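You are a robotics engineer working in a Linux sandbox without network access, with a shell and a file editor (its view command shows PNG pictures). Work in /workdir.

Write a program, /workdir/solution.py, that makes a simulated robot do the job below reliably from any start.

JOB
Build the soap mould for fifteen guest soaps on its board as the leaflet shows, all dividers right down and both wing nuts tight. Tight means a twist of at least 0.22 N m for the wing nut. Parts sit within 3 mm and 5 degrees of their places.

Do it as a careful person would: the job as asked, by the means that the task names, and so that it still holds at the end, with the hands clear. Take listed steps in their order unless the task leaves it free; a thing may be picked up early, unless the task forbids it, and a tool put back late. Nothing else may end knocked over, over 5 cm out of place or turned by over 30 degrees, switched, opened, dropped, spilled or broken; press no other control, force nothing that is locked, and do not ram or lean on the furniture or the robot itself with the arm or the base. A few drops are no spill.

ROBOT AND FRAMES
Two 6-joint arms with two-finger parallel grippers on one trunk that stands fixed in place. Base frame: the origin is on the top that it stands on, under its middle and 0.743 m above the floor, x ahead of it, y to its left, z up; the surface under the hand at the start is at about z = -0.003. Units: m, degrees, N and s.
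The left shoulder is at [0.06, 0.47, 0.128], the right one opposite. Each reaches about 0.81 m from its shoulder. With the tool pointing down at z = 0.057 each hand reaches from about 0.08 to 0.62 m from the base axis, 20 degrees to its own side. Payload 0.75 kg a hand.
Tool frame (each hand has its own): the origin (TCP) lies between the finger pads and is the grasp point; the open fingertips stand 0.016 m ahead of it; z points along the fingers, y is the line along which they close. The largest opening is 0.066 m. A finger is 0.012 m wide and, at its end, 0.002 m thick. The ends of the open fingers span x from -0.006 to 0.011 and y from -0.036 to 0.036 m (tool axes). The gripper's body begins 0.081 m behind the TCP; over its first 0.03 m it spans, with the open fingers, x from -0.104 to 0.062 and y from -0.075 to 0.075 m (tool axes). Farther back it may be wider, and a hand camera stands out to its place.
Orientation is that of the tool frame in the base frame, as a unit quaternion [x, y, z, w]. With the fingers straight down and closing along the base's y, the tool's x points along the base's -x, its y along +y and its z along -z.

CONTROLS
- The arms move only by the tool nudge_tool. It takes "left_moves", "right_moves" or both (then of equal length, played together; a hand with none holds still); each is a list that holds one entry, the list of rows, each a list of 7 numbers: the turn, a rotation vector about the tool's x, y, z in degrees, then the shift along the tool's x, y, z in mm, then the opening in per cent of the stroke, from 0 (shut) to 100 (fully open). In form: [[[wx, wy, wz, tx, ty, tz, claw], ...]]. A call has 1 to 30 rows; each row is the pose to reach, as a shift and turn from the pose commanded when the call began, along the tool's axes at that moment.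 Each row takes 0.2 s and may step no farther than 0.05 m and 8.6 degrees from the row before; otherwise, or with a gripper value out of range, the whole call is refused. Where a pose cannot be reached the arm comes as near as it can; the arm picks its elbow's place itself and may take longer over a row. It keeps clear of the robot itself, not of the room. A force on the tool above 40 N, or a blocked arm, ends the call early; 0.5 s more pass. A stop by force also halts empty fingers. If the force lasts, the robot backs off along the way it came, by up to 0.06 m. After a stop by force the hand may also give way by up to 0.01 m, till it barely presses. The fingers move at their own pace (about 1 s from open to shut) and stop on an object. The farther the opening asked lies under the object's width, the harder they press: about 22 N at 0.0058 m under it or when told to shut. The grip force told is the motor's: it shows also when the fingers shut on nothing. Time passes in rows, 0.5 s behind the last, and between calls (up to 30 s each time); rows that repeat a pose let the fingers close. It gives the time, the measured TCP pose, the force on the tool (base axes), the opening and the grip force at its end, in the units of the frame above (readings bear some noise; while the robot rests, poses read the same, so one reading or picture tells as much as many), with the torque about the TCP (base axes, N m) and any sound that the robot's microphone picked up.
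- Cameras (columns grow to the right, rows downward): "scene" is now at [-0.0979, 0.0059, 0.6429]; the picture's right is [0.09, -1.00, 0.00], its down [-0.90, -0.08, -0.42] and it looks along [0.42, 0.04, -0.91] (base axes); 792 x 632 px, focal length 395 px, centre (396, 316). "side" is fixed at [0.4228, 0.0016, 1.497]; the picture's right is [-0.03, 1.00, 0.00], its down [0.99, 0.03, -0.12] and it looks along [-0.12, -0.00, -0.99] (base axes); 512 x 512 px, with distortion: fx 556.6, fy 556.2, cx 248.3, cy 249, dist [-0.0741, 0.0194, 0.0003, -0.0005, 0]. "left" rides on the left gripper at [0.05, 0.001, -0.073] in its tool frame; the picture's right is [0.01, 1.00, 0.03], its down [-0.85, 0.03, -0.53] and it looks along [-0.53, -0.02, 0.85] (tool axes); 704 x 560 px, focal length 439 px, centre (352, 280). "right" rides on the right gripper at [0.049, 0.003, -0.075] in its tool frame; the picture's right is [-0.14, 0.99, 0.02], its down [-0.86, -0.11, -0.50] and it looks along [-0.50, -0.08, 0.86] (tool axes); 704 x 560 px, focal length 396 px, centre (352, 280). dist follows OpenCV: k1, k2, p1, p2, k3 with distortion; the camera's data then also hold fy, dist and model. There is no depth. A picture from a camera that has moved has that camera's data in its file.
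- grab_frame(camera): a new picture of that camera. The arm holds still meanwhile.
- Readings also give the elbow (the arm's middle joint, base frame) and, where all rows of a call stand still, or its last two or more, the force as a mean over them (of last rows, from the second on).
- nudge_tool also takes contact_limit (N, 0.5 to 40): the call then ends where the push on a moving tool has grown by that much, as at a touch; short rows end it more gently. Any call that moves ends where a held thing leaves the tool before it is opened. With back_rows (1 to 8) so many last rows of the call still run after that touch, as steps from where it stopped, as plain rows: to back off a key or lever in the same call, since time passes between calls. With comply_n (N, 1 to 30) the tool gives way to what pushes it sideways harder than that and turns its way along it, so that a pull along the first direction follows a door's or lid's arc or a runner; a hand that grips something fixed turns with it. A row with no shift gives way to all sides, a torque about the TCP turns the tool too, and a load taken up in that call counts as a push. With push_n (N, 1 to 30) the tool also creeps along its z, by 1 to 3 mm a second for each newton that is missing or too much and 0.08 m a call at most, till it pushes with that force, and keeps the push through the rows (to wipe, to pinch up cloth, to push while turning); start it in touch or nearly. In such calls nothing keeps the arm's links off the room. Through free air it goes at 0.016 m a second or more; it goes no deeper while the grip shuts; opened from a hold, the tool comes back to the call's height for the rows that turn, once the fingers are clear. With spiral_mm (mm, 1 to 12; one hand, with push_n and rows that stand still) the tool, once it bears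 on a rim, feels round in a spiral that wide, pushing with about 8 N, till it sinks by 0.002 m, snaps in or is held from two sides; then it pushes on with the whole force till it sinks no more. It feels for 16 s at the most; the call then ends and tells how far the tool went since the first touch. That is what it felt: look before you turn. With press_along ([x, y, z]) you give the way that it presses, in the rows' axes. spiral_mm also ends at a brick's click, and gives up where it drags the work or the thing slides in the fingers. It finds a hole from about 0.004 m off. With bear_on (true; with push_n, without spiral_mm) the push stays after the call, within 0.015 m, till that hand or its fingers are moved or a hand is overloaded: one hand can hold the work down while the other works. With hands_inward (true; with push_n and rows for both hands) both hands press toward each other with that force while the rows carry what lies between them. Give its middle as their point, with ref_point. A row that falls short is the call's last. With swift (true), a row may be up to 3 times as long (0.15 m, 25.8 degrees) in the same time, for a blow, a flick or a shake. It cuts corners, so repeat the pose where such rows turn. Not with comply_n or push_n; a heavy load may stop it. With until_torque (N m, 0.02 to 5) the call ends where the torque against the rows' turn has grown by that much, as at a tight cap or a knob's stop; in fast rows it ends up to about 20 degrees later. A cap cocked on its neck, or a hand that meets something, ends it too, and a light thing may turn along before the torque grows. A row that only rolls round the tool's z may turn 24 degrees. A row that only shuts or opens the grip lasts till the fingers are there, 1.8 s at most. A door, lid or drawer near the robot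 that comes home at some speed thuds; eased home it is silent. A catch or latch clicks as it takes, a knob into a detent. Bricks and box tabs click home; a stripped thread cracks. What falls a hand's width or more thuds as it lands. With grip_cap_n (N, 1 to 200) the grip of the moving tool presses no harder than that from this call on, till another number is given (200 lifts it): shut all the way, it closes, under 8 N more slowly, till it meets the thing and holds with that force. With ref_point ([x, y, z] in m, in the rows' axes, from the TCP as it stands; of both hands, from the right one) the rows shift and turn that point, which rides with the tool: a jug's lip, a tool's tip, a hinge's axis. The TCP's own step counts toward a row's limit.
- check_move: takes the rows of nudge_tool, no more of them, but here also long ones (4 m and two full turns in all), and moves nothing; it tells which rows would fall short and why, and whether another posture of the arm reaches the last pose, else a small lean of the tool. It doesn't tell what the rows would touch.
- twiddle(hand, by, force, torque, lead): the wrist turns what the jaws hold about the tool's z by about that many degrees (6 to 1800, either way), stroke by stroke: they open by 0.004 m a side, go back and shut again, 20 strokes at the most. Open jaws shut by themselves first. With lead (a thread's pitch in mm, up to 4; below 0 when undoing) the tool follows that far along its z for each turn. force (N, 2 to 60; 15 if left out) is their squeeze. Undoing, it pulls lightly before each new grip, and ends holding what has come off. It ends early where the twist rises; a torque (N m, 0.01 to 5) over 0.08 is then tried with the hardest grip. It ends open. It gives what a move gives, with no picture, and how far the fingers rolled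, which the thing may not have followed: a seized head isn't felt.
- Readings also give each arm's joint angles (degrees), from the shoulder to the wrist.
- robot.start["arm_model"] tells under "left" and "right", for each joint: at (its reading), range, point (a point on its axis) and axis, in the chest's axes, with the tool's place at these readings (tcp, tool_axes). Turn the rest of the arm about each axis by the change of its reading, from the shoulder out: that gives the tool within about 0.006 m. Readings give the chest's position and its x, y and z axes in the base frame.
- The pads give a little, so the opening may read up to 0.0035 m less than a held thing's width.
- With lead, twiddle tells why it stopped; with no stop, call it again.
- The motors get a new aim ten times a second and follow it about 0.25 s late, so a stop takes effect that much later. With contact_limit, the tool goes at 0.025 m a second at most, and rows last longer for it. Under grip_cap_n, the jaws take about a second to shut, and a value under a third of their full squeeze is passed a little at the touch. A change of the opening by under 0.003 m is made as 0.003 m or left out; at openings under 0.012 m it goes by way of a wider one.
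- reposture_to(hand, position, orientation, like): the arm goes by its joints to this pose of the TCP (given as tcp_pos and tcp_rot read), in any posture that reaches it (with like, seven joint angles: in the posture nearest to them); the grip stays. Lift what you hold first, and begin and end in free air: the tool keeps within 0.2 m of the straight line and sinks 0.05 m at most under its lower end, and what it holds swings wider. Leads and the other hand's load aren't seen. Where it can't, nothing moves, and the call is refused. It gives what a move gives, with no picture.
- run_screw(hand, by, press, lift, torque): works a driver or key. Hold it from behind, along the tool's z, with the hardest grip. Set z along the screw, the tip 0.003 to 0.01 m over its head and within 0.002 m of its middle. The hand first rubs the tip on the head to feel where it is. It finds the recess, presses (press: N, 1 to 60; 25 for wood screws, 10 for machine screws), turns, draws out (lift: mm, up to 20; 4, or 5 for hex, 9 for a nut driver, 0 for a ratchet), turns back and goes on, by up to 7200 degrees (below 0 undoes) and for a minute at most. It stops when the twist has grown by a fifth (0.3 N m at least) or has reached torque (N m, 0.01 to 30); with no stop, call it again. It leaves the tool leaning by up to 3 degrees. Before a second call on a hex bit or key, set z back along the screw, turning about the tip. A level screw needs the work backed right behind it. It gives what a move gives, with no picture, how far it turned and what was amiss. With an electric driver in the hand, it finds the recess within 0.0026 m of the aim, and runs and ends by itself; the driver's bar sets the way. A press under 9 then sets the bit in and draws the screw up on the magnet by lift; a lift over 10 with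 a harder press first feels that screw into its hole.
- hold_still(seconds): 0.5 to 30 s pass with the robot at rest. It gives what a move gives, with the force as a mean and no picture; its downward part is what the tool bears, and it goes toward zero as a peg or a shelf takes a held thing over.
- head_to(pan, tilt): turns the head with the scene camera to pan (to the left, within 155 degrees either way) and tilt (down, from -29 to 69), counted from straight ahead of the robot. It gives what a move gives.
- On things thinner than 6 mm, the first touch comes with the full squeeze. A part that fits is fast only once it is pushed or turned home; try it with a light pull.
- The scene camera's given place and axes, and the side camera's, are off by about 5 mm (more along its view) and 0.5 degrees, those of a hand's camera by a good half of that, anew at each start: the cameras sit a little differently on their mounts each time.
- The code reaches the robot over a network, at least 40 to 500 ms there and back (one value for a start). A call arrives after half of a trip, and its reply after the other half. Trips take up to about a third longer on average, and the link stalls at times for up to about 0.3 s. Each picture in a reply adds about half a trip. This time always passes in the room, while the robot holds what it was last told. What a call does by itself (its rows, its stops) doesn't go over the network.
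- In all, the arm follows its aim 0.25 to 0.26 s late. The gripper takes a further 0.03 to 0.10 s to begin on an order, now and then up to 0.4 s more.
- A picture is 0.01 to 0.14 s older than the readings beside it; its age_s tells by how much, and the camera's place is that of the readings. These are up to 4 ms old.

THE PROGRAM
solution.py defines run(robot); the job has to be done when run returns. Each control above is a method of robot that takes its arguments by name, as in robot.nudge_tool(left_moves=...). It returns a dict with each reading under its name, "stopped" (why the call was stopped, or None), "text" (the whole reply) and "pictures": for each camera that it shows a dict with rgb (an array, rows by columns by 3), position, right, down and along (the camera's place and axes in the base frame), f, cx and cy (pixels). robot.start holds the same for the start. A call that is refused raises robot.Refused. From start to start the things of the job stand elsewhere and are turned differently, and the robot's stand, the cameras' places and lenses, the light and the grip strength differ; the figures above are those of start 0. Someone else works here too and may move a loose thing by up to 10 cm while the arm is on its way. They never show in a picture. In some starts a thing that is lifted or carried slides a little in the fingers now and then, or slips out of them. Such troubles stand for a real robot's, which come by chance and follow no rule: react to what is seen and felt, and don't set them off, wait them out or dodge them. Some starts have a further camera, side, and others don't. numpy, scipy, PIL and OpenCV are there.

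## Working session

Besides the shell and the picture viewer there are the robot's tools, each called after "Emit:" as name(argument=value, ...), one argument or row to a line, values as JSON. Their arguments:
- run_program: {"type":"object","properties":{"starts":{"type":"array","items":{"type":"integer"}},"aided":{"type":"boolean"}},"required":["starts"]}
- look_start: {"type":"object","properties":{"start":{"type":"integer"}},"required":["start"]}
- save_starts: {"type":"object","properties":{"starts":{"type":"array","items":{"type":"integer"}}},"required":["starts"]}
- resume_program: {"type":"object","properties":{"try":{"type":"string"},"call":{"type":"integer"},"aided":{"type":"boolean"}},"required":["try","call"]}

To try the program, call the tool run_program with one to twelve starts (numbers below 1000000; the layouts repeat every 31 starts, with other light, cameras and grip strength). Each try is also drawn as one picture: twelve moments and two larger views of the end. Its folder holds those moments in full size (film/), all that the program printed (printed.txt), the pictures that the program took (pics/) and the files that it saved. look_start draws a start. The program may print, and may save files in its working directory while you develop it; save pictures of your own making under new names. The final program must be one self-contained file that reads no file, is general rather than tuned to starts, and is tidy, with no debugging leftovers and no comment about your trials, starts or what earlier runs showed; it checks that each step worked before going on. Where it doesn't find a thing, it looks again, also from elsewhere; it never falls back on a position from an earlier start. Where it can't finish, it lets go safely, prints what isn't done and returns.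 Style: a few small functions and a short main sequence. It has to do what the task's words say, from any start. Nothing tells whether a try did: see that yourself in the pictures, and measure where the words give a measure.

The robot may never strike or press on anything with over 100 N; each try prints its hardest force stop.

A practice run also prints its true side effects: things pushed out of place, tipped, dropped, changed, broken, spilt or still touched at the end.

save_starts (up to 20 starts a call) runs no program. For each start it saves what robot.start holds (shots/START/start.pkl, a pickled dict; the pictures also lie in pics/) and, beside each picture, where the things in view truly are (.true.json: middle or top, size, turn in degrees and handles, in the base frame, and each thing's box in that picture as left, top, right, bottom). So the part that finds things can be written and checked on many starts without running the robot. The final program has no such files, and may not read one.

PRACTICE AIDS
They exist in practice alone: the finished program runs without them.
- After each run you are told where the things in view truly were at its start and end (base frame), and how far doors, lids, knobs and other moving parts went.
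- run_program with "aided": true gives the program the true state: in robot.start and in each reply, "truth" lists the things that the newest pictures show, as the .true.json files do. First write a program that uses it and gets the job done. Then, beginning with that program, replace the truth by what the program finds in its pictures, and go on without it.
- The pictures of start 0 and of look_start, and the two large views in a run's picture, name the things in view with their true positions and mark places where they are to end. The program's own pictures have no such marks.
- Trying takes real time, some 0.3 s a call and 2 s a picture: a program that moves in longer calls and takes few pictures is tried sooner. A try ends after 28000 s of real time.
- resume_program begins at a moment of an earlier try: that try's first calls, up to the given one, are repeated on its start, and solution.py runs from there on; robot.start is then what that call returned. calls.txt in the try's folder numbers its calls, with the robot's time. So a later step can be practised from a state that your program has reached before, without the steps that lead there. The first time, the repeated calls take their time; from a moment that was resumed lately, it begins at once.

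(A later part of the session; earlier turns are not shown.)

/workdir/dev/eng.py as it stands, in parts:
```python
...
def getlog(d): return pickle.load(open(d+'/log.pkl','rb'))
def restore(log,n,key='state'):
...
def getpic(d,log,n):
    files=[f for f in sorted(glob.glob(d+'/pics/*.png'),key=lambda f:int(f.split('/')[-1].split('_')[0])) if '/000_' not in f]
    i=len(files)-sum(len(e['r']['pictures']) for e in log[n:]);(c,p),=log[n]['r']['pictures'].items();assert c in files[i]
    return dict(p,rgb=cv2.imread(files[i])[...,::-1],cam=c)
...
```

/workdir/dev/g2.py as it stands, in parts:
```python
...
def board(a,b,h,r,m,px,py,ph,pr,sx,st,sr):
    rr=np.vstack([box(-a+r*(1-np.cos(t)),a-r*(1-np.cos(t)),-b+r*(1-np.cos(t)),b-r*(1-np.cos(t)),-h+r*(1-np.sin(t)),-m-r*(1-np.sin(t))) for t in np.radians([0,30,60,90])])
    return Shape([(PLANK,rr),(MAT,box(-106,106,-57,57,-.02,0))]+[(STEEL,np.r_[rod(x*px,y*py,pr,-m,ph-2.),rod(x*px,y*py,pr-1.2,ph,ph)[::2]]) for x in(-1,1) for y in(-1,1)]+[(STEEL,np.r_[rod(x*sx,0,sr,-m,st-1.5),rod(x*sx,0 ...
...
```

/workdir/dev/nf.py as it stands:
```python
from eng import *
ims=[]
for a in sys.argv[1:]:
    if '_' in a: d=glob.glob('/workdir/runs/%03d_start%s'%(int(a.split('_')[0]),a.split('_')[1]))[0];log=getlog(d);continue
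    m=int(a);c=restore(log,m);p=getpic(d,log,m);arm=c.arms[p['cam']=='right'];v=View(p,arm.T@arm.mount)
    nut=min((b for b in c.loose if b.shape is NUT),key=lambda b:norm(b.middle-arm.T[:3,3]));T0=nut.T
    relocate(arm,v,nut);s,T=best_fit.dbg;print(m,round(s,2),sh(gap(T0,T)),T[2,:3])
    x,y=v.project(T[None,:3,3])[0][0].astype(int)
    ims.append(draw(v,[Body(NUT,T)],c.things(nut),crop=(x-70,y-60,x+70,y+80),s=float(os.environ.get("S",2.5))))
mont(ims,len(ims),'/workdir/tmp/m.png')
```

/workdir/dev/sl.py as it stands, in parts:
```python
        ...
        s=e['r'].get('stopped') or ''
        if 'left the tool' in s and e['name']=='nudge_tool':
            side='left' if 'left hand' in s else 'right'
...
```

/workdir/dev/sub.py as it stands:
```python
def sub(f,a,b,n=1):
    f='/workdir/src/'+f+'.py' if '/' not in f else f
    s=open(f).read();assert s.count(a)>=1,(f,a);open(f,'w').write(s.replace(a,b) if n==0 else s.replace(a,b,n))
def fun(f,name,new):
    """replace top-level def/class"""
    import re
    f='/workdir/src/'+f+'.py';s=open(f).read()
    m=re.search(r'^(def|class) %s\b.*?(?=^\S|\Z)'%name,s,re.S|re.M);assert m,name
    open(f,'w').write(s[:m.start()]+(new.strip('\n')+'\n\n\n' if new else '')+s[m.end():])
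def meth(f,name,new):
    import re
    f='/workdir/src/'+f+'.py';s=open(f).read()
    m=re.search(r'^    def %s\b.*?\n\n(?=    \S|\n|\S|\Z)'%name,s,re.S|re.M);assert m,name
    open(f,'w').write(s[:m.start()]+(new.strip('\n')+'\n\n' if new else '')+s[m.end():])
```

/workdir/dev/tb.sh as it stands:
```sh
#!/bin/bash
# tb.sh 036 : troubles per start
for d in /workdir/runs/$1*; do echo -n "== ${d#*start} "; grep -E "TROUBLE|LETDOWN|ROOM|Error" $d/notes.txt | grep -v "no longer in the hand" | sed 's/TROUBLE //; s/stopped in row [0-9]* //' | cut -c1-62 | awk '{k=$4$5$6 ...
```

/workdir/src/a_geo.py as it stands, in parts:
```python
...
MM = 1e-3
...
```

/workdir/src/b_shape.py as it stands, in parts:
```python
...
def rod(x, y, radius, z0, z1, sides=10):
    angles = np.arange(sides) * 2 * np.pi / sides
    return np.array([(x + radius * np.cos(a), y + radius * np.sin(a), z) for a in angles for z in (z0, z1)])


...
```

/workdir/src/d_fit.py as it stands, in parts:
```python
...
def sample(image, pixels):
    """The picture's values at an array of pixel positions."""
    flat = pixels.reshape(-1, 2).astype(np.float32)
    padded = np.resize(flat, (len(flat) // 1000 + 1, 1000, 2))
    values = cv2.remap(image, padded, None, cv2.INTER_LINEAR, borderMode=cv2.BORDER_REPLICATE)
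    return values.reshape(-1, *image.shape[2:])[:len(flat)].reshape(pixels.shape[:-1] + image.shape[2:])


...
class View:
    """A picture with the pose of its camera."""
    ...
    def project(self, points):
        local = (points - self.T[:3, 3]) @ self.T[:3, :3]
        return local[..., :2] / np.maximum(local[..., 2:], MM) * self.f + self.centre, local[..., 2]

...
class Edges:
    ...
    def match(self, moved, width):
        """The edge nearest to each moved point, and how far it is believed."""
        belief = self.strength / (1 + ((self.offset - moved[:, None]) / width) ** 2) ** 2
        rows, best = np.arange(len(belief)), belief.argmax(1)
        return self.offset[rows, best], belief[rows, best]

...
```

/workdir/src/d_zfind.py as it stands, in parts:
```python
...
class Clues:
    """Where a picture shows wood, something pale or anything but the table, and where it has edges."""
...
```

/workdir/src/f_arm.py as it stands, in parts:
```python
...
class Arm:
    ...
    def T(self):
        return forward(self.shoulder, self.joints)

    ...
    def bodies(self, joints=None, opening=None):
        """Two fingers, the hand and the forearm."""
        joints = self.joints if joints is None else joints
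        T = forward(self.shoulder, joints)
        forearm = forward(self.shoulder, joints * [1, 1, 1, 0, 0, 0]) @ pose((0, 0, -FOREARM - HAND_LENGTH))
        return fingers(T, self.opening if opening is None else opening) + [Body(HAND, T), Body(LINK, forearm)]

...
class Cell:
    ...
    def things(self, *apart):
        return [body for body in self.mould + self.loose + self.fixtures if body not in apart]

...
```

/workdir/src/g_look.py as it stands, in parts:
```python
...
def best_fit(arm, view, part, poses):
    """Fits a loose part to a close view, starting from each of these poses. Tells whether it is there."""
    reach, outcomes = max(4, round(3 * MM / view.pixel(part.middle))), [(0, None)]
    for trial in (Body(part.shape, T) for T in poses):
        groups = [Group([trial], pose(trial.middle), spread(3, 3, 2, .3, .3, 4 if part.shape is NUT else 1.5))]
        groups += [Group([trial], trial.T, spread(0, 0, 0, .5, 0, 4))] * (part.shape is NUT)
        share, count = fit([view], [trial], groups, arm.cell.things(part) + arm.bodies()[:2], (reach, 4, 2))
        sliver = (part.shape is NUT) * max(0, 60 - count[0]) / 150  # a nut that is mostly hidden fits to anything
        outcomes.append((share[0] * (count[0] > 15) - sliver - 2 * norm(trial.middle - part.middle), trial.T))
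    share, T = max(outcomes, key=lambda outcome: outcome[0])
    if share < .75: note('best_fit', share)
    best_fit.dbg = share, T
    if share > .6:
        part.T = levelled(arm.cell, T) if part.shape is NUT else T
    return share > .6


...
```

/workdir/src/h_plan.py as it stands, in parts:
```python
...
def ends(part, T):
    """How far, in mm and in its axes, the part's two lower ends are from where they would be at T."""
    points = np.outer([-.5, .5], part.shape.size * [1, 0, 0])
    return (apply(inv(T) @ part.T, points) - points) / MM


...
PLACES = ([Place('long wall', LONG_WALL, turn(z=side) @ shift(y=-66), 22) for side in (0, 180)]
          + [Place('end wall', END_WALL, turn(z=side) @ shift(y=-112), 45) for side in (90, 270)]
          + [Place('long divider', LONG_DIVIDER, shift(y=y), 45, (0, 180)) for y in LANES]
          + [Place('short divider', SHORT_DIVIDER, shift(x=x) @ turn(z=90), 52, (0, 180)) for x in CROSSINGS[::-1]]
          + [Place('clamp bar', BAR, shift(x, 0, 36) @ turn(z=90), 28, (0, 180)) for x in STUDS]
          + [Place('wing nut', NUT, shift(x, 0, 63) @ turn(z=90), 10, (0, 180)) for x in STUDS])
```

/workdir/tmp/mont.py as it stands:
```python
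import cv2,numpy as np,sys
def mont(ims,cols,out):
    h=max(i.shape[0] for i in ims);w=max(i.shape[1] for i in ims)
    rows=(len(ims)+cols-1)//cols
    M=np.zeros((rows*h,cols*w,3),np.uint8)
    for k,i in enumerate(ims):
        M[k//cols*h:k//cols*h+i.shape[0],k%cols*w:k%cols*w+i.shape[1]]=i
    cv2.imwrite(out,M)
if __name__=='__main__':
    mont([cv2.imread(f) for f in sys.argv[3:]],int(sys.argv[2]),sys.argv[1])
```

Emit:
run_program(
  starts=[105,91,93,94,95,96,97,98,99,100,101,102],
  aided=true,
)

```text
start 105: the program ran to its end; ended at 2657 s after 1561 calls; force stops 0; side effects: none; picture: runs/040_start105/film.png
truly, at the start (base frame, m): long wall middle [0.304, 0.228, 0.017], turned 12.0 degrees; end wall middle [0.418, 0.086, 0.017], turned 97.0 degrees; long wall middle [0.325, 0.297, 0.017], turned 7.0 degrees; end wall middle [0.482, -0.096, 0.017], turned 71.0 degrees; long divider middle [0.384, -0.204, 0.024], turned 8.0 degrees; long divider middle [0.389, -0.24, 0.024], turned 8.0 degrees; short divider middle [0.394, -0.275, 0.024], turned 8.0 degrees; short divider middle [0.399, -0.311, 0.024], turned 8.0 degrees; short divider middle [0.405, -0.346, 0.024], turned 8.0 degrees; short divider middle [0.41, -0.382, 0.024], turned 8.0 degrees; clamp bar middle [0.303, 0.354, 0.005], turned -85.0 degrees; clamp bar middle [0.322, 0.472, 0.005], turned 61.0 degrees; wing nut middle [0.059, 0.241, 0.001], turned -13.0 degrees; wing nut middle [0.069, 0.338, 0.001], turned 102.0 degrees; leaflet middle [0.684, -0.012, 0.127], turned -81.0 degrees
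truly, at the end (base frame, m): long wall middle [0.392, 0.025, 0.033], turned -82.0 degrees; end wall middle [0.31, 0.126, 0.033], turned 8.0 degrees; long wall middle [0.261, 0.006, 0.033], turned 98.0 degrees; end wall middle [0.343, -0.095, 0.033], turned -172.0 degrees; long divider middle [0.346, 0.019, 0.036], turned 99.0 degrees; long divider middle [0.307, 0.013, 0.036], turned -81.0 degrees; short divider middle [0.317, 0.08, 0.036], turned 8.0 degrees; short divider middle [0.323, 0.037, 0.036], turned 8.0 degrees; short divider middle [0.329, -0.005, 0.036], turned 8.0 degrees; short divider middle [0.336, -0.048, 0.036], turned -172.0 degrees; clamp bar middle [0.345, -0.111, 0.057], turned -82.0 degrees; clamp bar middle [0.307, 0.141, 0.057], turned 98.0 degrees; wing nut middle [0.345, -0.111, 0.077], turned -179.0 degrees; wing nut middle [0.308, 0.141, 0.077], turned -25.0 degrees
The mould is built and both wing nuts are tight.

start 91: the program ran to its end; ended at 2943 s after 1708 calls; force stops 0; side effects: none; picture: runs/040_start91/film.png
truly, at the start (base frame, m): long wall middle [0.351, 0.224, 0.016], turned -6.0 degrees; end wall middle [0.442, 0.018, 0.016], turned 66.0 degrees; long wall middle [0.375, 0.263, 0.016], turned -7.0 degrees; end wall middle [0.379, -0.171, 0.016], turned 177.0 degrees; long divider middle [0.297, -0.221, 0.024], turned -8.0 degrees; long divider middle [0.293, -0.257, 0.024], turned -8.0 degrees; short divider middle [0.288, -0.292, 0.024], turned -8.0 degrees; short divider middle [0.283, -0.328, 0.024], turned -8.0 degrees; short divider middle [0.278, -0.364, 0.024], turned -8.0 degrees; short divider middle [0.273, -0.399, 0.024], turned -8.0 degrees; clamp bar middle [0.492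, 0.298, 0.004], turned -98.0 degrees; clamp bar middle [0.4, 0.523, 0.004], turned -151.0 degrees; wing nut middle [0.31, 0.362, 0.001], turned -25.0 degrees; wing nut middle [0.184, 0.351, 0.001], turned -149.0 degrees; leaflet middle [0.64, -0.025, 0.126], turned -101.0 degrees; cornflower jar middle [0.553, -0.485, 0.05], turned -106.0 degrees
truly, at the end (base frame, m): long wall middle [0.369, -0.004, 0.032], turned -98.0 degrees; end wall middle [0.318, 0.116, 0.032], turned -7.0 degrees; long wall middle [0.238, 0.014, 0.032], turned 82.0 degrees; end wall middle [0.288, -0.106, 0.032], turned 172.0 degrees; long divider middle [0.323, 0.003, 0.036], turned 82.0 degrees; long divider middle [0.284, 0.008, 0.036], turned 82.0 degrees; short divider middle [0.312, 0.069, 0.036], turned -8.0 degrees; short divider middle [0.306, 0.027, 0.036], turned 172.0 degrees; short divider middle [0.301, -0.016, 0.036], turned -8.0 degrees; short divider middle [0.295, -0.058, 0.036], turned 172.0 degrees; clamp bar middle [0.287, -0.121, 0.056], turned -97.0 degrees; clamp bar middle [0.32, 0.13, 0.056], turned -98.0 degrees; wing nut middle [0.32, 0.131, 0.077], turned 138.0 degrees; wing nut middle [0.286, -0.121, 0.077], turned 133.0 degrees; cornflower jar middle [0.553, -0.485, 0.05], turned -106.0 degrees; soap flake jar middle [0.614, -0.572, 0.05], turned -91.0 degrees
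The mould is built and both wing nuts are tight.

start 93: the program ran to its end; ended at 2768 s after 1627 calls; force stops 0; side effects: none; picture: runs/040_start93/film.png
truly, at the start (base frame, m): long wall middle [0.265, 0.217, 0.013], turned -2.0 degrees; end wall middle [0.42, 0.001, 0.013], turned 78.0 degrees; long wall middle [0.339, 0.278, 0.013], turned 10.0 degrees; end wall middle [0.413, -0.164, 0.013], turned 31.0 degrees; long divider middle [0.316, -0.226, 0.021], turned 1.0 degrees; long divider middle [0.316, -0.262, 0.021], turned 1.0 degrees; short divider middle [0.317, -0.298, 0.021], turned 1.0 degrees; short divider middle [0.318, -0.334, 0.021], turned 1.0 degrees; short divider middle [0.318, -0.37, 0.021], turned 1.0 degrees; short divider middle [0.319, -0.406, 0.021], turned 1.0 degrees; clamp bar middle [0.364, 0.357, 0.001], turned 95.0 degrees; clamp bar middle [0.308, 0.469, 0.001], turned 76.0 degrees; wing nut middle [0.111, 0.342, -0.002], turned -139.0 degrees; wing nut middle [0.186, 0.316, -0.002], turned 96.0 degrees; leaflet middle [0.618, 0.03, 0.123], turned -85.0 degrees; cornflower jar middle [0.603, -0.378, 0.047], turned -115.0 degrees
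truly, at the end (base frame, m): long wall middle [0.353, 0.0, 0.029], turned -89.0 degrees; end wall middle [0.285, 0.111, 0.029], turned 1.0 degrees; long wall middle [0.22, -0.003, 0.029], turned 91.0 degrees; end wall middle [0.289, -0.113, 0.029], turned -179.0 degrees; long divider middle [0.307, -0.001, 0.033], turned -89.0 degrees; long divider middle [0.268, -0.002, 0.033], turned -89.0 degrees; short divider middle [0.286, 0.063, 0.033], turned 1.0 degrees; short divider middle [0.287, 0.02, 0.033], turned 1.0 degrees; short divider middle [0.288, -0.023, 0.033], turned 1.0 degrees; short divider middle [0.288, -0.066, 0.033], turned -179.0 degrees; clamp bar middle [0.289, -0.13, 0.053], turned 91.0 degrees; clamp bar middle [0.285, 0.125, 0.053], turned -89.0 degrees; wing nut middle [0.289, -0.129, 0.074], turned -39.0 degrees; wing nut middle [0.284, 0.125, 0.074], turned 129.0 degrees; cornflower jar middle [0.603, -0.378, 0.047], turned -115.0 degrees
The mould is built and both wing nuts are tight.

start 94: the program ran to its end; ended at 2901 s after 1982 calls; force stops 0; side effects: none; picture: runs/040_start94/film.png
truly, at the start (base frame, m): long wall middle [0.363, 0.206, 0.019], turned -9.0 degrees; end wall middle [0.431, 0.107, 0.019], turned 129.0 degrees; long wall middle [0.336, 0.272, 0.019], turned -176.0 degrees; end wall middle [0.484, -0.03, 0.019], turned -99.0 degrees; long divider middle [0.314, -0.236, 0.027], turned -2.0 degrees; long divider middle [0.312, -0.272, 0.027], turned -2.0 degrees; short divider middle [0.311, -0.308, 0.027], turned -2.0 degrees; short divider middle [0.31, -0.344, 0.027], turned -2.0 degrees; short divider middle [0.309, -0.38, 0.027], turned -2.0 degrees; short divider middle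 [0.308, -0.416, 0.027], turned -2.0 degrees; clamp bar middle [0.499, 0.406, 0.007], turned 80.0 degrees; clamp bar middle [0.273, 0.462, 0.007], turned -30.0 degrees; wing nut middle [0.193, 0.125, 0.004], turned 89.0 degrees; wing nut middle [0.052, 0.26, 0.004], turned 64.0 degrees; leaflet middle [0.643, -0.032, 0.129], turned -91.0 degrees
truly, at the end (base frame, m): long wall middle [0.362, -0.012, 0.035], turned -92.0 degrees; end wall middle [0.3, 0.102, 0.035], turned -2.0 degrees; long wall middle [0.23, -0.008, 0.035], turned 88.0 degrees; end wall middle [0.293, -0.122, 0.035], turned 178.0 degrees; long divider middle [0.316, -0.01, 0.039], turned 88.0 degrees; long divider middle [0.277, -0.009, 0.039], turned -92.0 degrees; short divider middle [0.298, 0.055, 0.039], turned -2.0 degrees; short divider middle [0.297, 0.012, 0.039], turned -2.0 degrees; short divider middle [0.296, -0.031, 0.039], turned -2.0 degrees; short divider middle [0.295, -0.074, 0.039], turned -2.0 degrees; clamp bar middle [0.293, -0.137, 0.059], turned 87.0 degrees; clamp bar middle [0.3, 0.116, 0.059], turned -92.0 degrees; wing nut middle [0.292, -0.138, 0.08], turned 147.0 degrees; wing nut middle [0.3, 0.116, 0.08], turned -41.0 degrees; cornflower jar middle [0.652, -0.413, 0.053], turned -31.0 degrees
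The mould is built and both wing nuts are tight.

start 95: the program ran to its end; ended at 3419 s after 1693 calls; force stops 0; side effects: none; picture: runs/040_start95/film.png
truly, at the start (base frame, m): long wall middle [0.389, 0.291, 0.017], turned -18.0 degrees; end wall middle [0.435, 0.091, 0.017], turned 130.0 degrees; long wall middle [0.438, 0.379, 0.017], turned -5.0 degrees; end wall middle [0.449, -0.057, 0.017], turned 14.0 degrees; long divider middle [0.317, -0.122, 0.024], turned -2.0 degrees; long divider middle [0.316, -0.158, 0.024], turned -2.0 degrees; short divider middle [0.315, -0.194, 0.024], turned -2.0 degrees; short divider middle [0.314, -0.23, 0.024], turned -2.0 degrees; short divider middle [0.313, -0.266, 0.024], turned -2.0 degrees; short divider middle [0.312, -0.302, 0.024], turned -2.0 degrees; clamp bar middle [0.405, 0.426, 0.005], turned -91.0 degrees; clamp bar middle [0.437, 0.547, 0.005], turned -5.0 degrees; wing nut middle [0.196, 0.5, 0.001], turned 35.0 degrees; wing nut middle [0.181, 0.554, 0.001], turned -29.0 degrees; leaflet middle [0.638, 0.092, 0.127], turned -91.0 degrees; cornflower jar middle [0.64, -0.301, 0.051], turned -124.0 degrees
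truly, at the end (base frame, m): long wall middle [0.365, 0.102, 0.033], turned -92.0 degrees; end wall middle [0.302, 0.216, 0.033], turned -2.0 degrees; long wall middle [0.232, 0.106, 0.033], turned 88.0 degrees; end wall middle [0.296, -0.008, 0.033], turned 178.0 degrees; long divider middle [0.319, 0.104, 0.036], turned -92.0 degrees; long divider middle [0.28, 0.104, 0.036], turned 88.0 degrees; short divider middle [0.301, 0.169, 0.036], turned 179.0 degrees; short divider middle [0.3, 0.126, 0.036], turned 179.0 degrees; short divider middle [0.298, 0.083, 0.036], turned 179.0 degrees; short divider middle [0.297, 0.04, 0.036], turned -2.0 degrees; clamp bar middle [0.295, -0.023, 0.057], turned 88.0 degrees; clamp bar middle [0.302, 0.231, 0.057], turned -91.0 degrees; wing nut middle [0.295, -0.023, 0.077], turned 142.0 degrees; wing nut middle [0.302, 0.23, 0.077], turned -42.0 degrees
The mould is built and both wing nuts are tight.

start 96: the program ran to its end; ended at 2560 s after 1819 calls; force stops 0; side effects: none; picture: runs/040_start96/film.png
truly, at the start (base frame, m): long wall middle [0.307, 0.252, 0.016], turned 9.0 degrees; end wall middle [0.134, -0.065, 0.016], turned -68.0 degrees; long wall middle [0.225, 0.29, 0.016], turned 12.0 degrees; end wall middle [0.413, 0.208, 0.016], turned -164.0 degrees; long divider middle [0.327, -0.21, 0.023], turned 9.0 degrees; long divider middle [0.333, -0.246, 0.023], turned 9.0 degrees; short divider middle [0.338, -0.281, 0.023], turned 9.0 degrees; short divider middle [0.344, -0.317, 0.023], turned 9.0 degrees; short divider middle [0.35, -0.352, 0.023], turned 9.0 degrees; short divider middle [0.355, -0.388, 0.023], turned 9.0 degrees; clamp bar middle [0.38, 0.385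, 0.004], turned 115.0 degrees; clamp bar middle [0.322, 0.464, 0.004], turned -45.0 degrees; wing nut middle [0.163, 0.347, 0.003], turned -104.0 degrees; wing nut middle [0.041, 0.267, 0.0], turned -173.0 degrees; leaflet middle [0.574, -0.029, 0.126], turned -68.0 degrees
truly, at the end (base frame, m): long wall middle [0.332, 0.018, 0.032], turned -81.0 degrees; end wall middle [0.285, -0.103, 0.032], turned -171.0 degrees; long wall middle [0.202, -0.003, 0.032], turned 99.0 degrees; end wall middle [0.25, 0.119, 0.032], turned 9.0 degrees; long divider middle [0.287, 0.011, 0.035], turned -81.0 degrees; long divider middle [0.248, 0.005, 0.035], turned -81.0 degrees; short divider middle [0.257, 0.072, 0.035], turned 8.0 degrees; short divider middle [0.264, 0.029, 0.035], turned 8.0 degrees; short divider middle [0.271, -0.013, 0.035], turned 8.0 degrees; short divider middle [0.278, -0.056, 0.035], turned 9.0 degrees; clamp bar middle [0.287, -0.118, 0.056], turned 99.0 degrees; clamp bar middle [0.247, 0.133, 0.056], turned 98.0 degrees; wing nut middle [0.287, -0.117, 0.076], turned 161.0 degrees; wing nut middle [0.247, 0.134, 0.076], turned -175.0 degrees
The mould is built and both wing nuts are tight.

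start 97: the program ran to its end; ended at 2480 s after 1867 calls; force stops 0; side effects: none; picture: runs/040_start97/film.png
truly, at the start (base frame, m): long wall middle [0.085, 0.29, 0.022], turned 14.0 degrees; end wall middle [0.514, -0.142, 0.022], turned 92.0 degrees; long wall middle [0.129, 0.102, 0.022], turned -174.0 degrees; end wall middle [0.458, -0.193, 0.022], turned -54.0 degrees; long divider middle [0.351, -0.291, 0.029], turned 6.0 degrees; long divider middle [0.355, -0.327, 0.029], turned 6.0 degrees; short divider middle [0.359, -0.362, 0.029], turned 6.0 degrees; short divider middle [0.362, -0.398, 0.029], turned 6.0 degrees; short divider middle [0.369, -0.433, 0.029], turned 6.0 degrees; short divider middle [0.342, -0.471, 0.029], turned 6.0 degrees; clamp bar middle [0.362, 0.218, 0.01], turned -83.0 degrees; clamp bar middle [0.351, 0.407, 0.01], turned -100.0 degrees; wing nut middle [0.242, 0.232, 0.006], turned 27.0 degrees; wing nut middle [0.231, 0.385, 0.006], turned 60.0 degrees; leaflet middle [0.629, 0.045, 0.132], turned -86.0 degrees; cornflower jar middle [0.746, -0.417, 0.056], turned -26.0 degrees
truly, at the end (base frame, m): long wall middle [0.237, -0.076, 0.038], turned 96.0 degrees; end wall middle [0.315, -0.18, 0.038], turned -174.0 degrees; long wall middle [0.369, -0.062, 0.038], turned -84.0 degrees; end wall middle [0.292, 0.043, 0.038], turned 6.0 degrees; long divider middle [0.323, -0.066, 0.041], turned 96.0 degrees; long divider middle [0.284, -0.07, 0.041], turned 96.0 degrees; short divider middle [0.297, -0.004, 0.041], turned 5.0 degrees; short divider middle [0.302, -0.047, 0.041], turned 5.0 degrees; short divider middle [0.306, -0.09, 0.041], turned 6.0 degrees; short divider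 middle [0.311, -0.132, 0.041], turned 5.0 degrees; clamp bar middle [0.317, -0.196, 0.062], turned 96.0 degrees; clamp bar middle [0.291, 0.057, 0.062], turned 96.0 degrees; wing nut middle [0.316, -0.196, 0.082], turned 172.0 degrees; wing nut middle [0.29, 0.057, 0.082], turned 152.0 degrees
The mould is built and both wing nuts are tight.

start 98: the program ran to its end; ended at 3046 s after 1608 calls; force stops 0; side effects: none; picture: runs/040_start98/film.png
truly, at the start (base frame, m): long wall middle [0.317, 0.139, 0.019], turned 9.0 degrees; end wall middle [0.421, -0.042, 0.019], turned 95.0 degrees; long wall middle [0.347, 0.193, 0.019], turned 11.0 degrees; end wall middle [0.464, -0.18, 0.019], turned 139.0 degrees; long divider middle [0.33, -0.301, 0.026], turned 8.0 degrees; long divider middle [0.335, -0.337, 0.026], turned 8.0 degrees; short divider middle [0.34, -0.372, 0.026], turned 8.0 degrees; short divider middle [0.345, -0.408, 0.026], turned 8.0 degrees; short divider middle [0.354, -0.441, 0.026], turned 8.0 degrees; short divider middle [0.355, -0.479, 0.026], turned 8.0 degrees; clamp bar middle [0.406, 0.248, 0.007], turned -81.0 degrees; clamp bar middle [0.299, 0.403, 0.007], turned -141.0 degrees; wing nut middle [0.086, 0.054, 0.003], turned 170.0 degrees; wing nut middle [0.245, 0.25, 0.003], turned -127.0 degrees
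truly, at the end (base frame, m): long wall middle [0.339, -0.072, 0.035], turned -82.0 degrees; end wall middle [0.258, 0.03, 0.035], turned 8.0 degrees; long wall middle [0.208, -0.091, 0.035], turned 98.0 degrees; end wall middle [0.29, -0.192, 0.035], turned -172.0 degrees; long divider middle [0.293, -0.078, 0.038], turned 98.0 degrees; long divider middle [0.254, -0.084, 0.038], turned 98.0 degrees; short divider middle [0.265, -0.017, 0.038], turned 8.0 degrees; short divider middle [0.27, -0.059, 0.038], turned -172.0 degrees; short divider middle [0.277, -0.102, 0.038], turned -172.0 degrees; short divider middle [0.283, -0.145, 0.038], turned 8.0 degrees; clamp bar middle [0.292, -0.207, 0.059], turned 98.0 degrees; clamp bar middle [0.255, 0.045, 0.059], turned -82.0 degrees; wing nut middle [0.291, -0.208, 0.08], turned -35.0 degrees; wing nut middle [0.256, 0.044, 0.08], turned 150.0 degrees; cornflower jar middle [0.654, -0.454, 0.053], turned -60.0 degrees
The mould is built and both wing nuts are tight.

start 99: the program ran to its end; ended at 2777 s after 1744 calls; force stops 0; side effects: none; picture: runs/040_start99/film.png
truly, at the start (base frame, m): long wall middle [0.139, 0.164, 0.016], turned -97.0 degrees; end wall middle [0.413, 0.109, 0.016], turned 87.0 degrees; long wall middle [0.443, 0.312, 0.016], turned -11.0 degrees; end wall middle [0.425, -0.069, 0.016], turned -67.0 degrees; long divider middle [0.258, -0.191, 0.023], turned -11.0 degrees; long divider middle [0.251, -0.226, 0.023], turned -11.0 degrees; short divider middle [0.244, -0.261, 0.023], turned -11.0 degrees; short divider middle [0.238, -0.297, 0.023], turned -11.0 degrees; short divider middle [0.231, -0.332, 0.023], turned -11.0 degrees; short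 divider middle [0.22, -0.368, 0.023], turned -11.0 degrees; clamp bar middle [0.365, 0.203, 0.004], turned 88.0 degrees; clamp bar middle [0.464, 0.462, 0.004], turned 95.0 degrees; wing nut middle [0.301, 0.41, 0.0], turned -106.0 degrees; wing nut middle [0.213, 0.411, 0.0], turned -5.0 degrees; leaflet middle [0.616, -0.022, 0.126], turned -100.0 degrees; cornflower jar middle [0.496, -0.443, 0.05], turned -81.0 degrees
truly, at the end (base frame, m): long wall middle [0.34, 0.023, 0.032], turned -101.0 degrees; end wall middle [0.296, 0.146, 0.032], turned -11.0 degrees; long wall middle [0.21, 0.048, 0.032], turned 79.0 degrees; end wall middle [0.255, -0.075, 0.032], turned 169.0 degrees; long divider middle [0.295, 0.032, 0.035], turned 79.0 degrees; long divider middle [0.257, 0.039, 0.035], turned 79.0 degrees; short divider middle [0.288, 0.099, 0.035], turned 169.0 degrees; short divider middle [0.28, 0.057, 0.035], turned 169.0 degrees; short divider middle [0.272, 0.014, 0.035], turned -11.0 degrees; short divider middle [0.264, -0.028, 0.035], turned -11.0 degrees; clamp bar middle [0.252, -0.09, 0.056], turned -100.0 degrees; clamp bar middle [0.299, 0.16, 0.056], turned -101.0 degrees; wing nut middle [0.252, -0.09, 0.076], turned -41.0 degrees; wing nut middle [0.299, 0.16, 0.076], turned -52.0 degrees; cornflower jar middle [0.496, -0.443, 0.05], turned -81.0 degrees; soap flake jar middle [0.558, -0.564, 0.05], turned -103.0 degrees
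The mould is built and both wing nuts are tight.

start 100: the program ran to its end; ended at 2993 s after 1533 calls; force stops 0; side effects: none; picture: runs/040_start100/film.png
truly, at the start (base frame, m): long wall middle [0.461, 0.114, 0.022], turned 83.0 degrees; end wall middle [0.534, 0.208, 0.022], turned -86.0 degrees; long wall middle [0.272, 0.335, 0.022], turned 0.0 degrees; end wall middle [0.439, -0.144, 0.022], turned -2.0 degrees; long divider middle [0.324, -0.183, 0.029], turned -5.0 degrees; long divider middle [0.321, -0.219, 0.029], turned -5.0 degrees; short divider middle [0.319, -0.255, 0.029], turned -5.0 degrees; short divider middle [0.316, -0.291, 0.029], turned -5.0 degrees; short divider middle [0.313, -0.327, 0.029], turned -5.0 degrees; short divider middle [0.31, -0.363, 0.029], turned -5.0 degrees; clamp bar middle [0.465, 0.372, 0.01], turned -96.0 degrees; clamp bar middle [0.42, 0.495, 0.01], turned 83.0 degrees; wing nut middle [0.313, 0.246, 0.006], turned 117.0 degrees; wing nut middle [0.294, 0.389, 0.006], turned -117.0 degrees; leaflet middle [0.654, 0.051, 0.132], turned -95.0 degrees; cornflower jar middle [0.61, -0.411, 0.056], turned -65.0 degrees
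truly, at the end (base frame, m): long wall middle [0.383, 0.038, 0.038], turned -94.0 degrees; end wall middle [0.326, 0.155, 0.038], turned -5.0 degrees; long wall middle [0.251, 0.048, 0.038], turned 86.0 degrees; end wall middle [0.309, -0.069, 0.038], turned 175.0 degrees; long divider middle [0.337, 0.042, 0.041], turned 86.0 degrees; long divider middle [0.298, 0.045, 0.041], turned 86.0 degrees; short divider middle [0.323, 0.107, 0.041], turned 175.0 degrees; short divider middle [0.319, 0.065, 0.041], turned -4.0 degrees; short divider middle [0.316, 0.022, 0.041], turned -5.0 degrees; short divider middle [0.313, -0.021, 0.041], turned 175.0 degrees; clamp bar middle [0.308, -0.084, 0.061], turned 86.0 degrees; clamp bar middle [0.327, 0.17, 0.061], turned -94.0 degrees; wing nut middle [0.327, 0.169, 0.082], turned -28.0 degrees; wing nut middle [0.307, -0.084, 0.082], turned -46.0 degrees; cornflower jar middle [0.61, -0.411, 0.056], turned -65.0 degrees; soap flake jar middle [0.645, -0.527, 0.056], turned -65.0 degrees
The mould is built and both wing nuts are tight.

start 101: the program ran to its end; ended at 2762 s after 1438 calls; force stops 0; side effects: none; picture: runs/040_start101/film.png
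truly, at the start (base frame, m): long wall middle [0.294, 0.273, 0.021], turned 13.0 degrees; end wall middle [0.441, 0.117, 0.021], turned -139.0 degrees; long wall middle [0.346, 0.348, 0.021], turned -176.0 degrees; end wall middle [0.462, -0.081, 0.021], turned 46.0 degrees; long divider middle [0.351, -0.163, 0.029], turned 8.0 degrees; long divider middle [0.356, -0.199, 0.029], turned 8.0 degrees; short divider middle [0.361, -0.235, 0.029], turned 8.0 degrees; short divider middle [0.371, -0.27, 0.029], turned 9.0 degrees; short divider middle [0.372, -0.306, 0.029], turned 8.0 degrees; short divider middle [0.377, -0.342, 0.029], turned 8.0 degrees; clamp bar middle [0.373, 0.412, 0.009], turned -69.0 degrees; clamp bar middle [0.297, 0.485, 0.009], turned -89.0 degrees; wing nut middle [0.098, 0.346, 0.006], turned 50.0 degrees; wing nut middle [0.25, 0.406, 0.006], turned 42.0 degrees; leaflet middle [0.625, 0.103, 0.132], turned -82.0 degrees; cornflower jar middle [0.669, -0.292, 0.055], turned -126.0 degrees
truly, at the end (base frame, m): long wall middle [0.36, 0.066, 0.037], turned -82.0 degrees; end wall middle [0.279, 0.167, 0.037], turned 8.0 degrees; long wall middle [0.229, 0.047, 0.037], turned 98.0 degrees; end wall middle [0.311, -0.055, 0.037], turned -172.0 degrees; long divider middle [0.314, 0.06, 0.041], turned 98.0 degrees; long divider middle [0.276, 0.054, 0.041], turned 98.0 degrees; short divider middle [0.286, 0.12, 0.041], turned 8.0 degrees; short divider middle [0.292, 0.078, 0.041], turned 8.0 degrees; short divider middle [0.298, 0.036, 0.041], turned -172.0 degrees; short divider middle [0.304, -0.007, 0.041], turned -172.0 degrees; clamp bar middle [0.312, -0.07, 0.061], turned 98.0 degrees; clamp bar middle [0.276, 0.182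, 0.061], turned -82.0 degrees; wing nut middle [0.313, -0.07, 0.082], turned -180.0 degrees; wing nut middle [0.277, 0.181, 0.082], turned 146.0 degrees
The mould is built and both wing nuts are tight.

start 102: the program ran to its end; ended at 2971 s after 1823 calls; force stops 1, the hardest at 40 N; side effects: none; picture: runs/040_start102/film.png
truly, at the start (base frame, m): long wall middle [0.219, 0.333, 0.021], turned 14.0 degrees; end wall middle [0.455, -0.127, 0.021], turned -114.0 degrees; long wall middle [0.459, 0.105, 0.021], turned -1.0 degrees; end wall middle [0.379, -0.341, 0.021], turned 32.0 degrees; long divider middle [0.301, -0.399, 0.029], turned -7.0 degrees; long divider middle [0.296, -0.434, 0.029], turned -7.0 degrees; short divider middle [0.292, -0.47, 0.029], turned -7.0 degrees; short divider middle [0.288, -0.506, 0.029], turned -7.0 degrees; short divider middle [0.283, -0.541, 0.029], turned -7.0 degrees; short divider middle [0.279, -0.577, 0.029], turned -7.0 degrees; clamp bar middle [0.407, 0.158, 0.009], turned -94.0 degrees; clamp bar middle [0.438, 0.236, 0.009], turned 107.0 degrees; wing nut middle [0.261, 0.043, 0.006], turned -151.0 degrees; wing nut middle [0.261, 0.186, 0.006], turned 108.0 degrees; cornflower jar middle [0.562, -0.61, 0.055], turned -92.0 degrees; leaflet middle [0.614, -0.235, 0.131], turned -96.0 degrees
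truly, at the end (base frame, m): long wall middle [0.238, -0.164, 0.037], turned 83.0 degrees; end wall middle [0.316, -0.06, 0.037], turned -7.0 degrees; long wall middle [0.369, -0.18, 0.037], turned -97.0 degrees; end wall middle [0.29, -0.283, 0.037], turned 173.0 degrees; long divider middle [0.322, -0.174, 0.041], turned -97.0 degrees; long divider middle [0.284, -0.169, 0.041], turned -97.0 degrees; short divider middle [0.311, -0.107, 0.041], turned -7.0 degrees; short divider middle [0.306, -0.15, 0.041], turned -7.0 degrees; short divider middle [0.301, -0.193, 0.041], turned 173.0 degrees; short divider middle [0.296, -0.235, 0.041], turned -7.0 degrees; clamp bar middle [0.288, -0.297, 0.061], turned -95.0 degrees; clamp bar middle [0.318, -0.045, 0.061], turned -97.0 degrees; wing nut middle [0.288, -0.298, 0.082], turned -46.0 degrees; wing nut middle [0.319, -0.046, 0.082], turned -43.0 degrees; cornflower jar middle [0.562, -0.61, 0.055], turned -92.0 degrees; leaflet middle [0.614, -0.235, 0.131], turned -96.0 degrees
The mould is built and both wing nuts are tight.
```

```bash
cd /workdir; dev/tb.sh 040 | cut -c1-330; grep -B2 -A6 "force on" runs/040_start102/notes.txt | cut -c1-150 | head -12; grep -h stroke runs/040*/notes.txt | awk '$3>3' | cut -c1-150 | sed -n '1~4p'
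```

```text
== 100 1033: fetch 1 (left hand): the held thing left the tool; the c;1039: LETDOWN [335.3 278.4 3.5];
== 101 
== 102 87: insert 1 (left hand): the force on the tool passed its lim;1268: fetch 1 no hand can get at the wing nut;1516: LETDOWN [586.2 -598.2 4.2];1585: fetch 3 the part is no longer where it was;1605: LETDOWN [156.8 78.1 13.7];
== 105 53: ROOM [left [200.0 .00 -22.1]];
== 91 256: insert 1 the part is not seen in the fingers;1098: fetch 1 (left hand): the held thing left the tool; the c;1105: LETDOWN [275.5 279.4 38.1];
== 93 443: insert 1 the part has not stayed down in its place;
== 94 893: insert 1 the clamp bar does not go in;
== 95 536: insert 1 the part has not stayed down in its place;
== 96 1260: LETDOWN [-24.8 49.6 11.1];
== 97 
== 98 207: fetch 1 (right hand): the held thing left the tool; the c;
== 99 1503: LETDOWN [314.2 352.0 4.7];
4: find .47 [565.7 -706.9 56.2] [.00 .00 1.0]
61: PLAN long wall [[left .01 45]] 
87: STOPPED stopped in row 4 (left hand): the force on the tool passed its limit at 40 N (the readings are from after the stop); the commanded pose is
87: TROUBLE insert 1 stopped in row 4 (left hand): the force on the tool passed its limit at 40 N (the readings
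140: LEFT no 3/0 0/7 .79 [-.26 -.56]
141: DONE long wall
302: PLAN long wall [[left .00 30]] 
346: LEFT 9/-9 -0/-0 .92 [-.55 -2.5]
347: DONE long wall
351: PLAN end wall [[right -.02 15]] 
1254: stroke 10 .07 11.8 [-3.3 -.39 6.2] 
1152: stroke 10 .05 11.6 [-2.6 .17 5.4] 
1466: stroke 10 .04 11.8 [-3.1 -.43 6.2] 
1135: stroke 10 .08 11.7 [-.85 -.73 3.9] 
1428: stroke 10 .07 11.7 [-2.6 -1.00 3.4] 
1349: stroke 10 .07 11.9 [-1.5 -.92 4.0] 
1705: stroke 10 .07 11.5 [-2.5 -.65 4.8] 
1280: stroke 10 .05 11.8 [-2.5 -.20 6.2] 
1687: stroke 13 .04 12.6 [-.77 4.1 5.7] [.04 .07 .20 .32 .32 .31 .35 .51]
1813: stroke 13 .06 11.7 [.13 .42 4.6] [.02 .19 .37 .45]
1861: stroke 13 .04 12.3 [-1.2 3.3 2.8] [.05 .07 .15 .28 .33 .37]
1602: stroke 13 .07 12.1 [-.29 1.6 7.9] [.05 .12 .19 .24 .44 .44]
1738: stroke 13 .07 13.0 [-.02 2.5 5.5] [.08 .03 .18 .23 .39 .44]
```

```bash
cd /workdir/dev; w(){ awk -F: -v a=$2 -v b=$3 '$1>=a && $1<=b' ../runs/040_start$1/notes.txt | grep -v "no longer in the hand" | cut -c1-150; echo; }; w 91 215 300; w 93 440 470; w 95 530 560; w 94 780 960; w 102 1260 1300; w 102 1510 1640; python3 - <<'E'
from eng import *
import re
from collections import Counter
C=Counter()
for d in sorted(glob.glob('/workdir/runs/040*')):
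    log=getlog(d)
    for n,e in enumerate(log):
        for k,v in e['r'].items():
            if 'sound' in k or 'hear' in k: C[(d[-3:],str(v)[:40])]+=1
print(C)
log=getlog('/workdir/runs/040_start102')
for n in range(72,90):
    e=log[n];r=e['r']
    if e['name']=='grab_frame':
        if 'left' in r['pictures']:
            c=restore(log,n,'after');a=c.arms[0];G=c.board.T@PLACES[0].poses[0]
            if a.load: print(n,ends(a.load,G).ravel().round(1))
    elif 'left_moves' in e['kw']: print(n,np.array(r['left_tcp_pos'])/MM,r['left_force'],end='; ')
E
```

```text
245: regrip [.58 .22 .25] [-.23 -.47 .32 .60 -.07 .26]
248: regrip [.48 .36 .40] [.43 -.19 .01 .07 -.85 -.11]
251: regrip [.06 -.01 .80] [-34.7 .08 21.2 -.08 -1.4 .06]
256: regrip [.15 .36 .31] [2.1 .71 11.6 -.31 -.30 -.71]
256: TROUBLE insert 1 the part is not seen in the fingers
265: regrip [.20 .14 .88] [33.2 -1.1 -25.6 1.0 1.6 1.4]
298: LEFT no 30/3 20/4 8/4 -1/11 1.0 [-.47 -.72]
299: DONE end wall

443: LEFT 44/6[1.4 .40] 31/3 25/6 25/7[-.01 -1.8] 24/18[.30 -1.3] 19/6 .90 [17.1 21.1]
443: TROUBLE insert 1 the part has not stayed down in its place

536: LEFT 43/15 36/19 32/14 35/1 27/9 25/21 25/33[.77 -4.2] 25/19[.62 -3.5] 25/19[.63 -3.6] 25/26[.33 -3.7] 25/20[.13 -4.2] 25/20[-.14 -4.4] .54 [28.0
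536: TROUBLE insert 1 the part has not stayed down in its place
546: PLAN short divider [[left .00 0]] 

893: TROUBLE insert 1 the clamp bar does not go in
936: LEFT no 6/4 1/12 .96 [1.8 -1.4]
937: DONE clamp bar

1262: LEFT no 12/4 0/5 .88 [.08 .65]
1263: DONE clamp bar
1268: best_fit .66
1268: TROUBLE fetch 1 no hand can get at the wing nut
1273: PLAN wing nut [[left .00 75]] [240.0 40.0 -.58]
1291: PLAN wing nut [[right .00 0]] [287.2 -295.7 79.4]
1295: best_fit .60

1510: best_fit .67
1510: TROUBLE fetch 1 no hand can get at the wing nut
1514: best_fit .61
1514: TROUBLE fetch 2 no hand can get at the wing nut
1516: LETDOWN [586.2 -598.2 4.2]
1518: find .96 [264.9 189.8 5.2] [.96 .28 .00]
1520: PLAN wing nut [[left -.00 75]] [280.0 200.0 -.58]
1562: PLAN wing nut [[left .00 0]] [160.0 80.0 -.58]
1580: PLAN wing nut [[right -.00 0]] [320.1 -43.9 79.4]
1585: best_fit .59
1585: TROUBLE fetch 3 the part is no longer where it was
1589: PLAN wing nut [[right .00 0]] [320.1 -43.9 79.4]
1593: best_fit .57
1593: TROUBLE fetch 4 the part is no longer where it was
1598: PLAN wing nut [[right -.00 0]] [320.1 -43.9 79.4]
1603: best_fit .58
1603: TROUBLE fetch 5 the part is no longer where it was
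1605: LETDOWN [156.8 78.1 13.7]
1607: find .97 [160.8 78.5 9.8] [.00 .00 1.0]
1609: PLAN wing nut [[right .00 0]] [320.1 -43.9 79.4]
1613: best_fit .62

Counter()
72 [436.8 112.   96.4] [0.2, 1.3, -11.6]; 73 [422.6  47.3 267.3] [-10.5, 16.0, -8.7]; 74 [390.1 -73.9 294.9] [-16.3, 22.0, -14.6]; 75 [ 370.6 -152.5   98.5] [0.9, -2.3, 4.0]; 76 [ 370.9 -152.3   94.5] [7.3, -7.5, 3.9]; 80 [ 0.7  2.1 40.4  0.7  2.2 40.5]
81 [ 371.6 -153.4   82. ] [-10.4, 13.8, 1.2]; 82 [ 373.4 -152.8   78.5] [18.0, -25.7, -1.4]; 83 [ 373.3 -154.6   87.3] [3.4, -4.1, 3.8]; 84 [ 372.9 -154.    88.1] [16.1, -22.5, 0.0]; 85 [ 373.4 -154.3   88.7] [16.7, -23.4, 0.1]; 86 [ 373.9 -154.3   91.3] [-12.8, 17.9, -6.5]; 87 [ 374.4 -153.4   89.5] [-9.4, 12.6, -2.2]; 
```

```bash
cd /workdir/dev; cat > snd.py <<'E'
from eng import *
import re
from collections import Counter
C=Counter()
for d in sorted(glob.glob('/workdir/runs/'+sys.argv[1]+'*')):
    log=getlog(d)
    for n,e in enumerate(log[1:],1):
        if e['name']!='nudge_tool': continue
        for l in e['r']['text'].splitlines():
            if not re.match('left_|right_|clock|chest|head',l): C[re.sub(r'[\d.,]+','',l)[:90]]+=1
print(C.most_common(8))
E
python3 snd.py "0[34][0678]"; cat > nr.py <<'E'
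from eng import *
from multiprocessing import Pool
def job(d):
    log=getlog(d);R=[]
    for m,e in enumerate(log):
        if 'after' not in e or 'scene' in e['r']['pictures'] or any(a['load'] is not None for a in e['state']['arms']) or len(e['state']['loose'])!=len(e['after']['loose']): continue
        for k,((n,A),(_,B)) in enumerate(zip(e['state']['loose'],e['after']['loose'])):
            if n=='NUT' and 0<norm(A-B) and norm((A-B)[:3,3])<.04:
                c=restore(log,m,'after');p=getpic(d,log,m);arm=c.arms[p['cam']=='right'];v=View(p,arm.T@arm.mount);nut=c.loose[k]
                true=min([norm(t['centre']-nut.middle) for t in e['r']['truth'] if t['name']=='wing nut']+[1])<.025
                cl=Clues(v,c.things(nut)+arm.bodies()[:2])
                ring=v.project(nut.middle+np.vstack([rod(0,0,r,-5,-5,40) for r in (26,29,32)])*MM)[0]
                R.append((d[-3:],m,true,sample(np.float32(cl.odd),ring).mean(),sample(np.float32(cl.sharp),ring).mean(),sample(np.float32(cl.odd|cl.sharp),ring).mean()))
    return R
R=sum(Pool(2).map(job,sorted(glob.glob('/workdir/runs/0[34][0678]*')),1),[])
for t in (True,False):
    A=np.array([r[3:] for r in R if r[2]==t]);print(t,len(A));print(np.percentile(A,[0,5,25,50,75,95,98,100],axis=0).T)
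print([(r[0],r[1],round(float(r[5]),2)) for r in R if not r[2]]);print([(r[0],r[1],round(float(r[5]),2)) for r in R if r[2] and r[5]>.2])
E
python3 nr.py; S=1.6 python3 nf.py 40_102 1268 1510 1295 1585 1593
```

```text
[("right joints allow a turn about the tool's z of: [ -]", 22269), ("left joints allow a turn about the tool's z of: [ -]", 20918), ('stops so far:  the hardest at  N', 3878), ("left joints allow a turn about the tool's z of: [ ]", 47), ('stopped in row  (left hand): the held thing left the tool; the commanded pose is now the m', 18), ('stopped in row  (left hand): the force on the tool passed its limit at  N (the readings ar', 8), ('left hand out of reach approached as far as the arm can: row  (row : the arm would meet th', 5), ('stopped in row  (right hand): the force on the tool passed its limit at  N (the readings a', 4)]
True 542
[[0.   0.   0.   0.   0.   0.04 0.13 0.37]
 [0.   0.   0.   0.   0.   0.01 0.04 0.08]
 [0.   0.   0.   0.   0.   0.06 0.14 0.37]]
False 22
[[0.01 0.02 0.03 0.05 0.05 0.24 0.48 0.65]
 [0.   0.   0.01 0.03 0.04 0.05 0.05 0.06]
 [0.02 0.02 0.04 0.06 0.06 0.25 0.49 0.65]]
[('t54', 3017, 0.26), ('t54', 3076, 0.08), ('t54', 3088, 0.06), ('t54', 3140, 0.06), ('t54', 4557, 0.03), ('t54', 4582, 0.06), ('t54', 4612, 0.05), ('t54', 4634, 0.05), ('t54', 4698, 0.65), ('t54', 4701, 0.06), ('t54', 4730, 0.06), ('t54', 4798, 0.06), ('t54', 4813, 0.06), ('t54', 4838, 0.03), ('t54', 4841, 0.04), ('t74', 1555, 0.06), ('t74', 1581, 0.02), ('t74', 1622, 0.05), ('t74', 1964, 0.06), ('102', 1268, 0.04), ('102', 1510, 0.02), ('102', 1514, 0.02)]
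[('t33', 1003, 0.37)]
1268 0.66 [  -0.67   -5.57    1.95   -0.08   -0.03 -170.47] [0. 0. 1.]
1510 0.67 [-1.88  1.87 -0.05 -0.08  0.09  3.  ] [0. 0. 1.]
1295 0.6 [   2.99   -1.47   -6.16   -0.13   -0.54 -179.35] [-0.    0.01  1.  ]
1585 0.59 [  1.47  -0.46  -4.62  -0.09   0.03 179.87] [ 0. -0.  1.]
1593 0.57 [-0.51  0.35 -2.65 -0.31 -0.04 -0.51] [ 0.   -0.01  1.  ]
```

View /workdir/tmp/m.png

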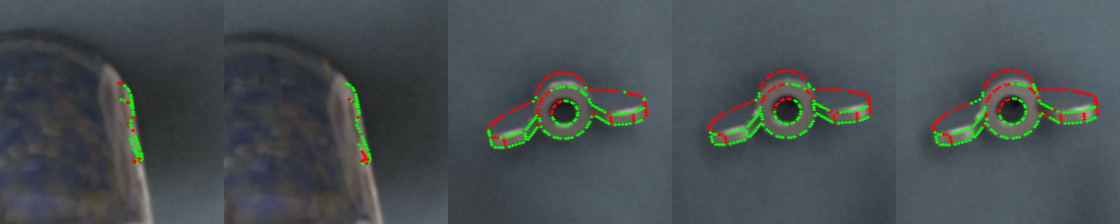

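```bash
cd /workdir/dev; python3 - <<'E'
from sub import *
sub('g_look',"max(0, 60 - count[0]) / 150","max(0, 70 - count[0]) / 80")
E
(S=1.1 python3 nf.py 38_74 1486 1501 1538 1555 1558 1581 1622 1964 40_102 1268 1510 1514 | cut -c1-10 | tr '\n' ' '; cp ../tmp/m.png ../tmp/m1.png; S=1.1 python3 nf.py 37_54 3005 3017 3021 3040 3059 3076 4582 4612 4634 4730 4838 | cut -c1-10 | tr '\n' ' '); python3 -c "
import cv2,numpy as np
cv2.imwrite('/workdir/tmp/m.png',np.vstack([cv2.imread('/workdir/tmp/m1.png'),cv2.imread('/workdir/tmp/m.png')]))"
```

```text
3005 0.6 [ 3017 0.82  3021 0.58  3040 0.59  3059 0.55  3076 0.71  4582 0.68  4612 0.7 [ 4634 0.53  4730 0.67  4838 0.5 [ Traceback (most recent call last):
  File "/workdir/dev/nf.py", line 7, in <module>
    relocate(arm,v,nut);s,T=best_fit.dbg;print(m,round(s,2),sh(gap(T0,T)),T[2,:3])
                                                               ~~~^^^^^^
  File "/workdir/src/a_geo.py", line 69, in gap
    return np.r_[B[:3, 3] - A[:3, 3], rotvec(B[:3, :3] @ A[:3, :3].T)]
                 ~^^^^^^^
TypeError: 'NoneType' object is not subscriptable
cp: cannot stat '../tmp/m.png': No such file or directory
Traceback (most recent call last):
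  File "<string>", line 3, in <module>
    cv2.imwrite('/workdir/tmp/m.png',np.vstack([cv2.imread('/workdir/tmp/m1.png'),cv2.imread('/workdir/tmp/m.png')]))
                                     ~~~~~~~~~^^^^^^^^^^^^^^^^^^^^^^^^^^^^^^^^^^^^^^^^^^^^^^^^^^^^^^^^^^^^^^^^^^^^^^
ValueError: all the input array dimensions except for the concatenation axis must match exactly, but along dimension 1, the array at index 0 has size 1408 and the array at index 1 has size 1694
```

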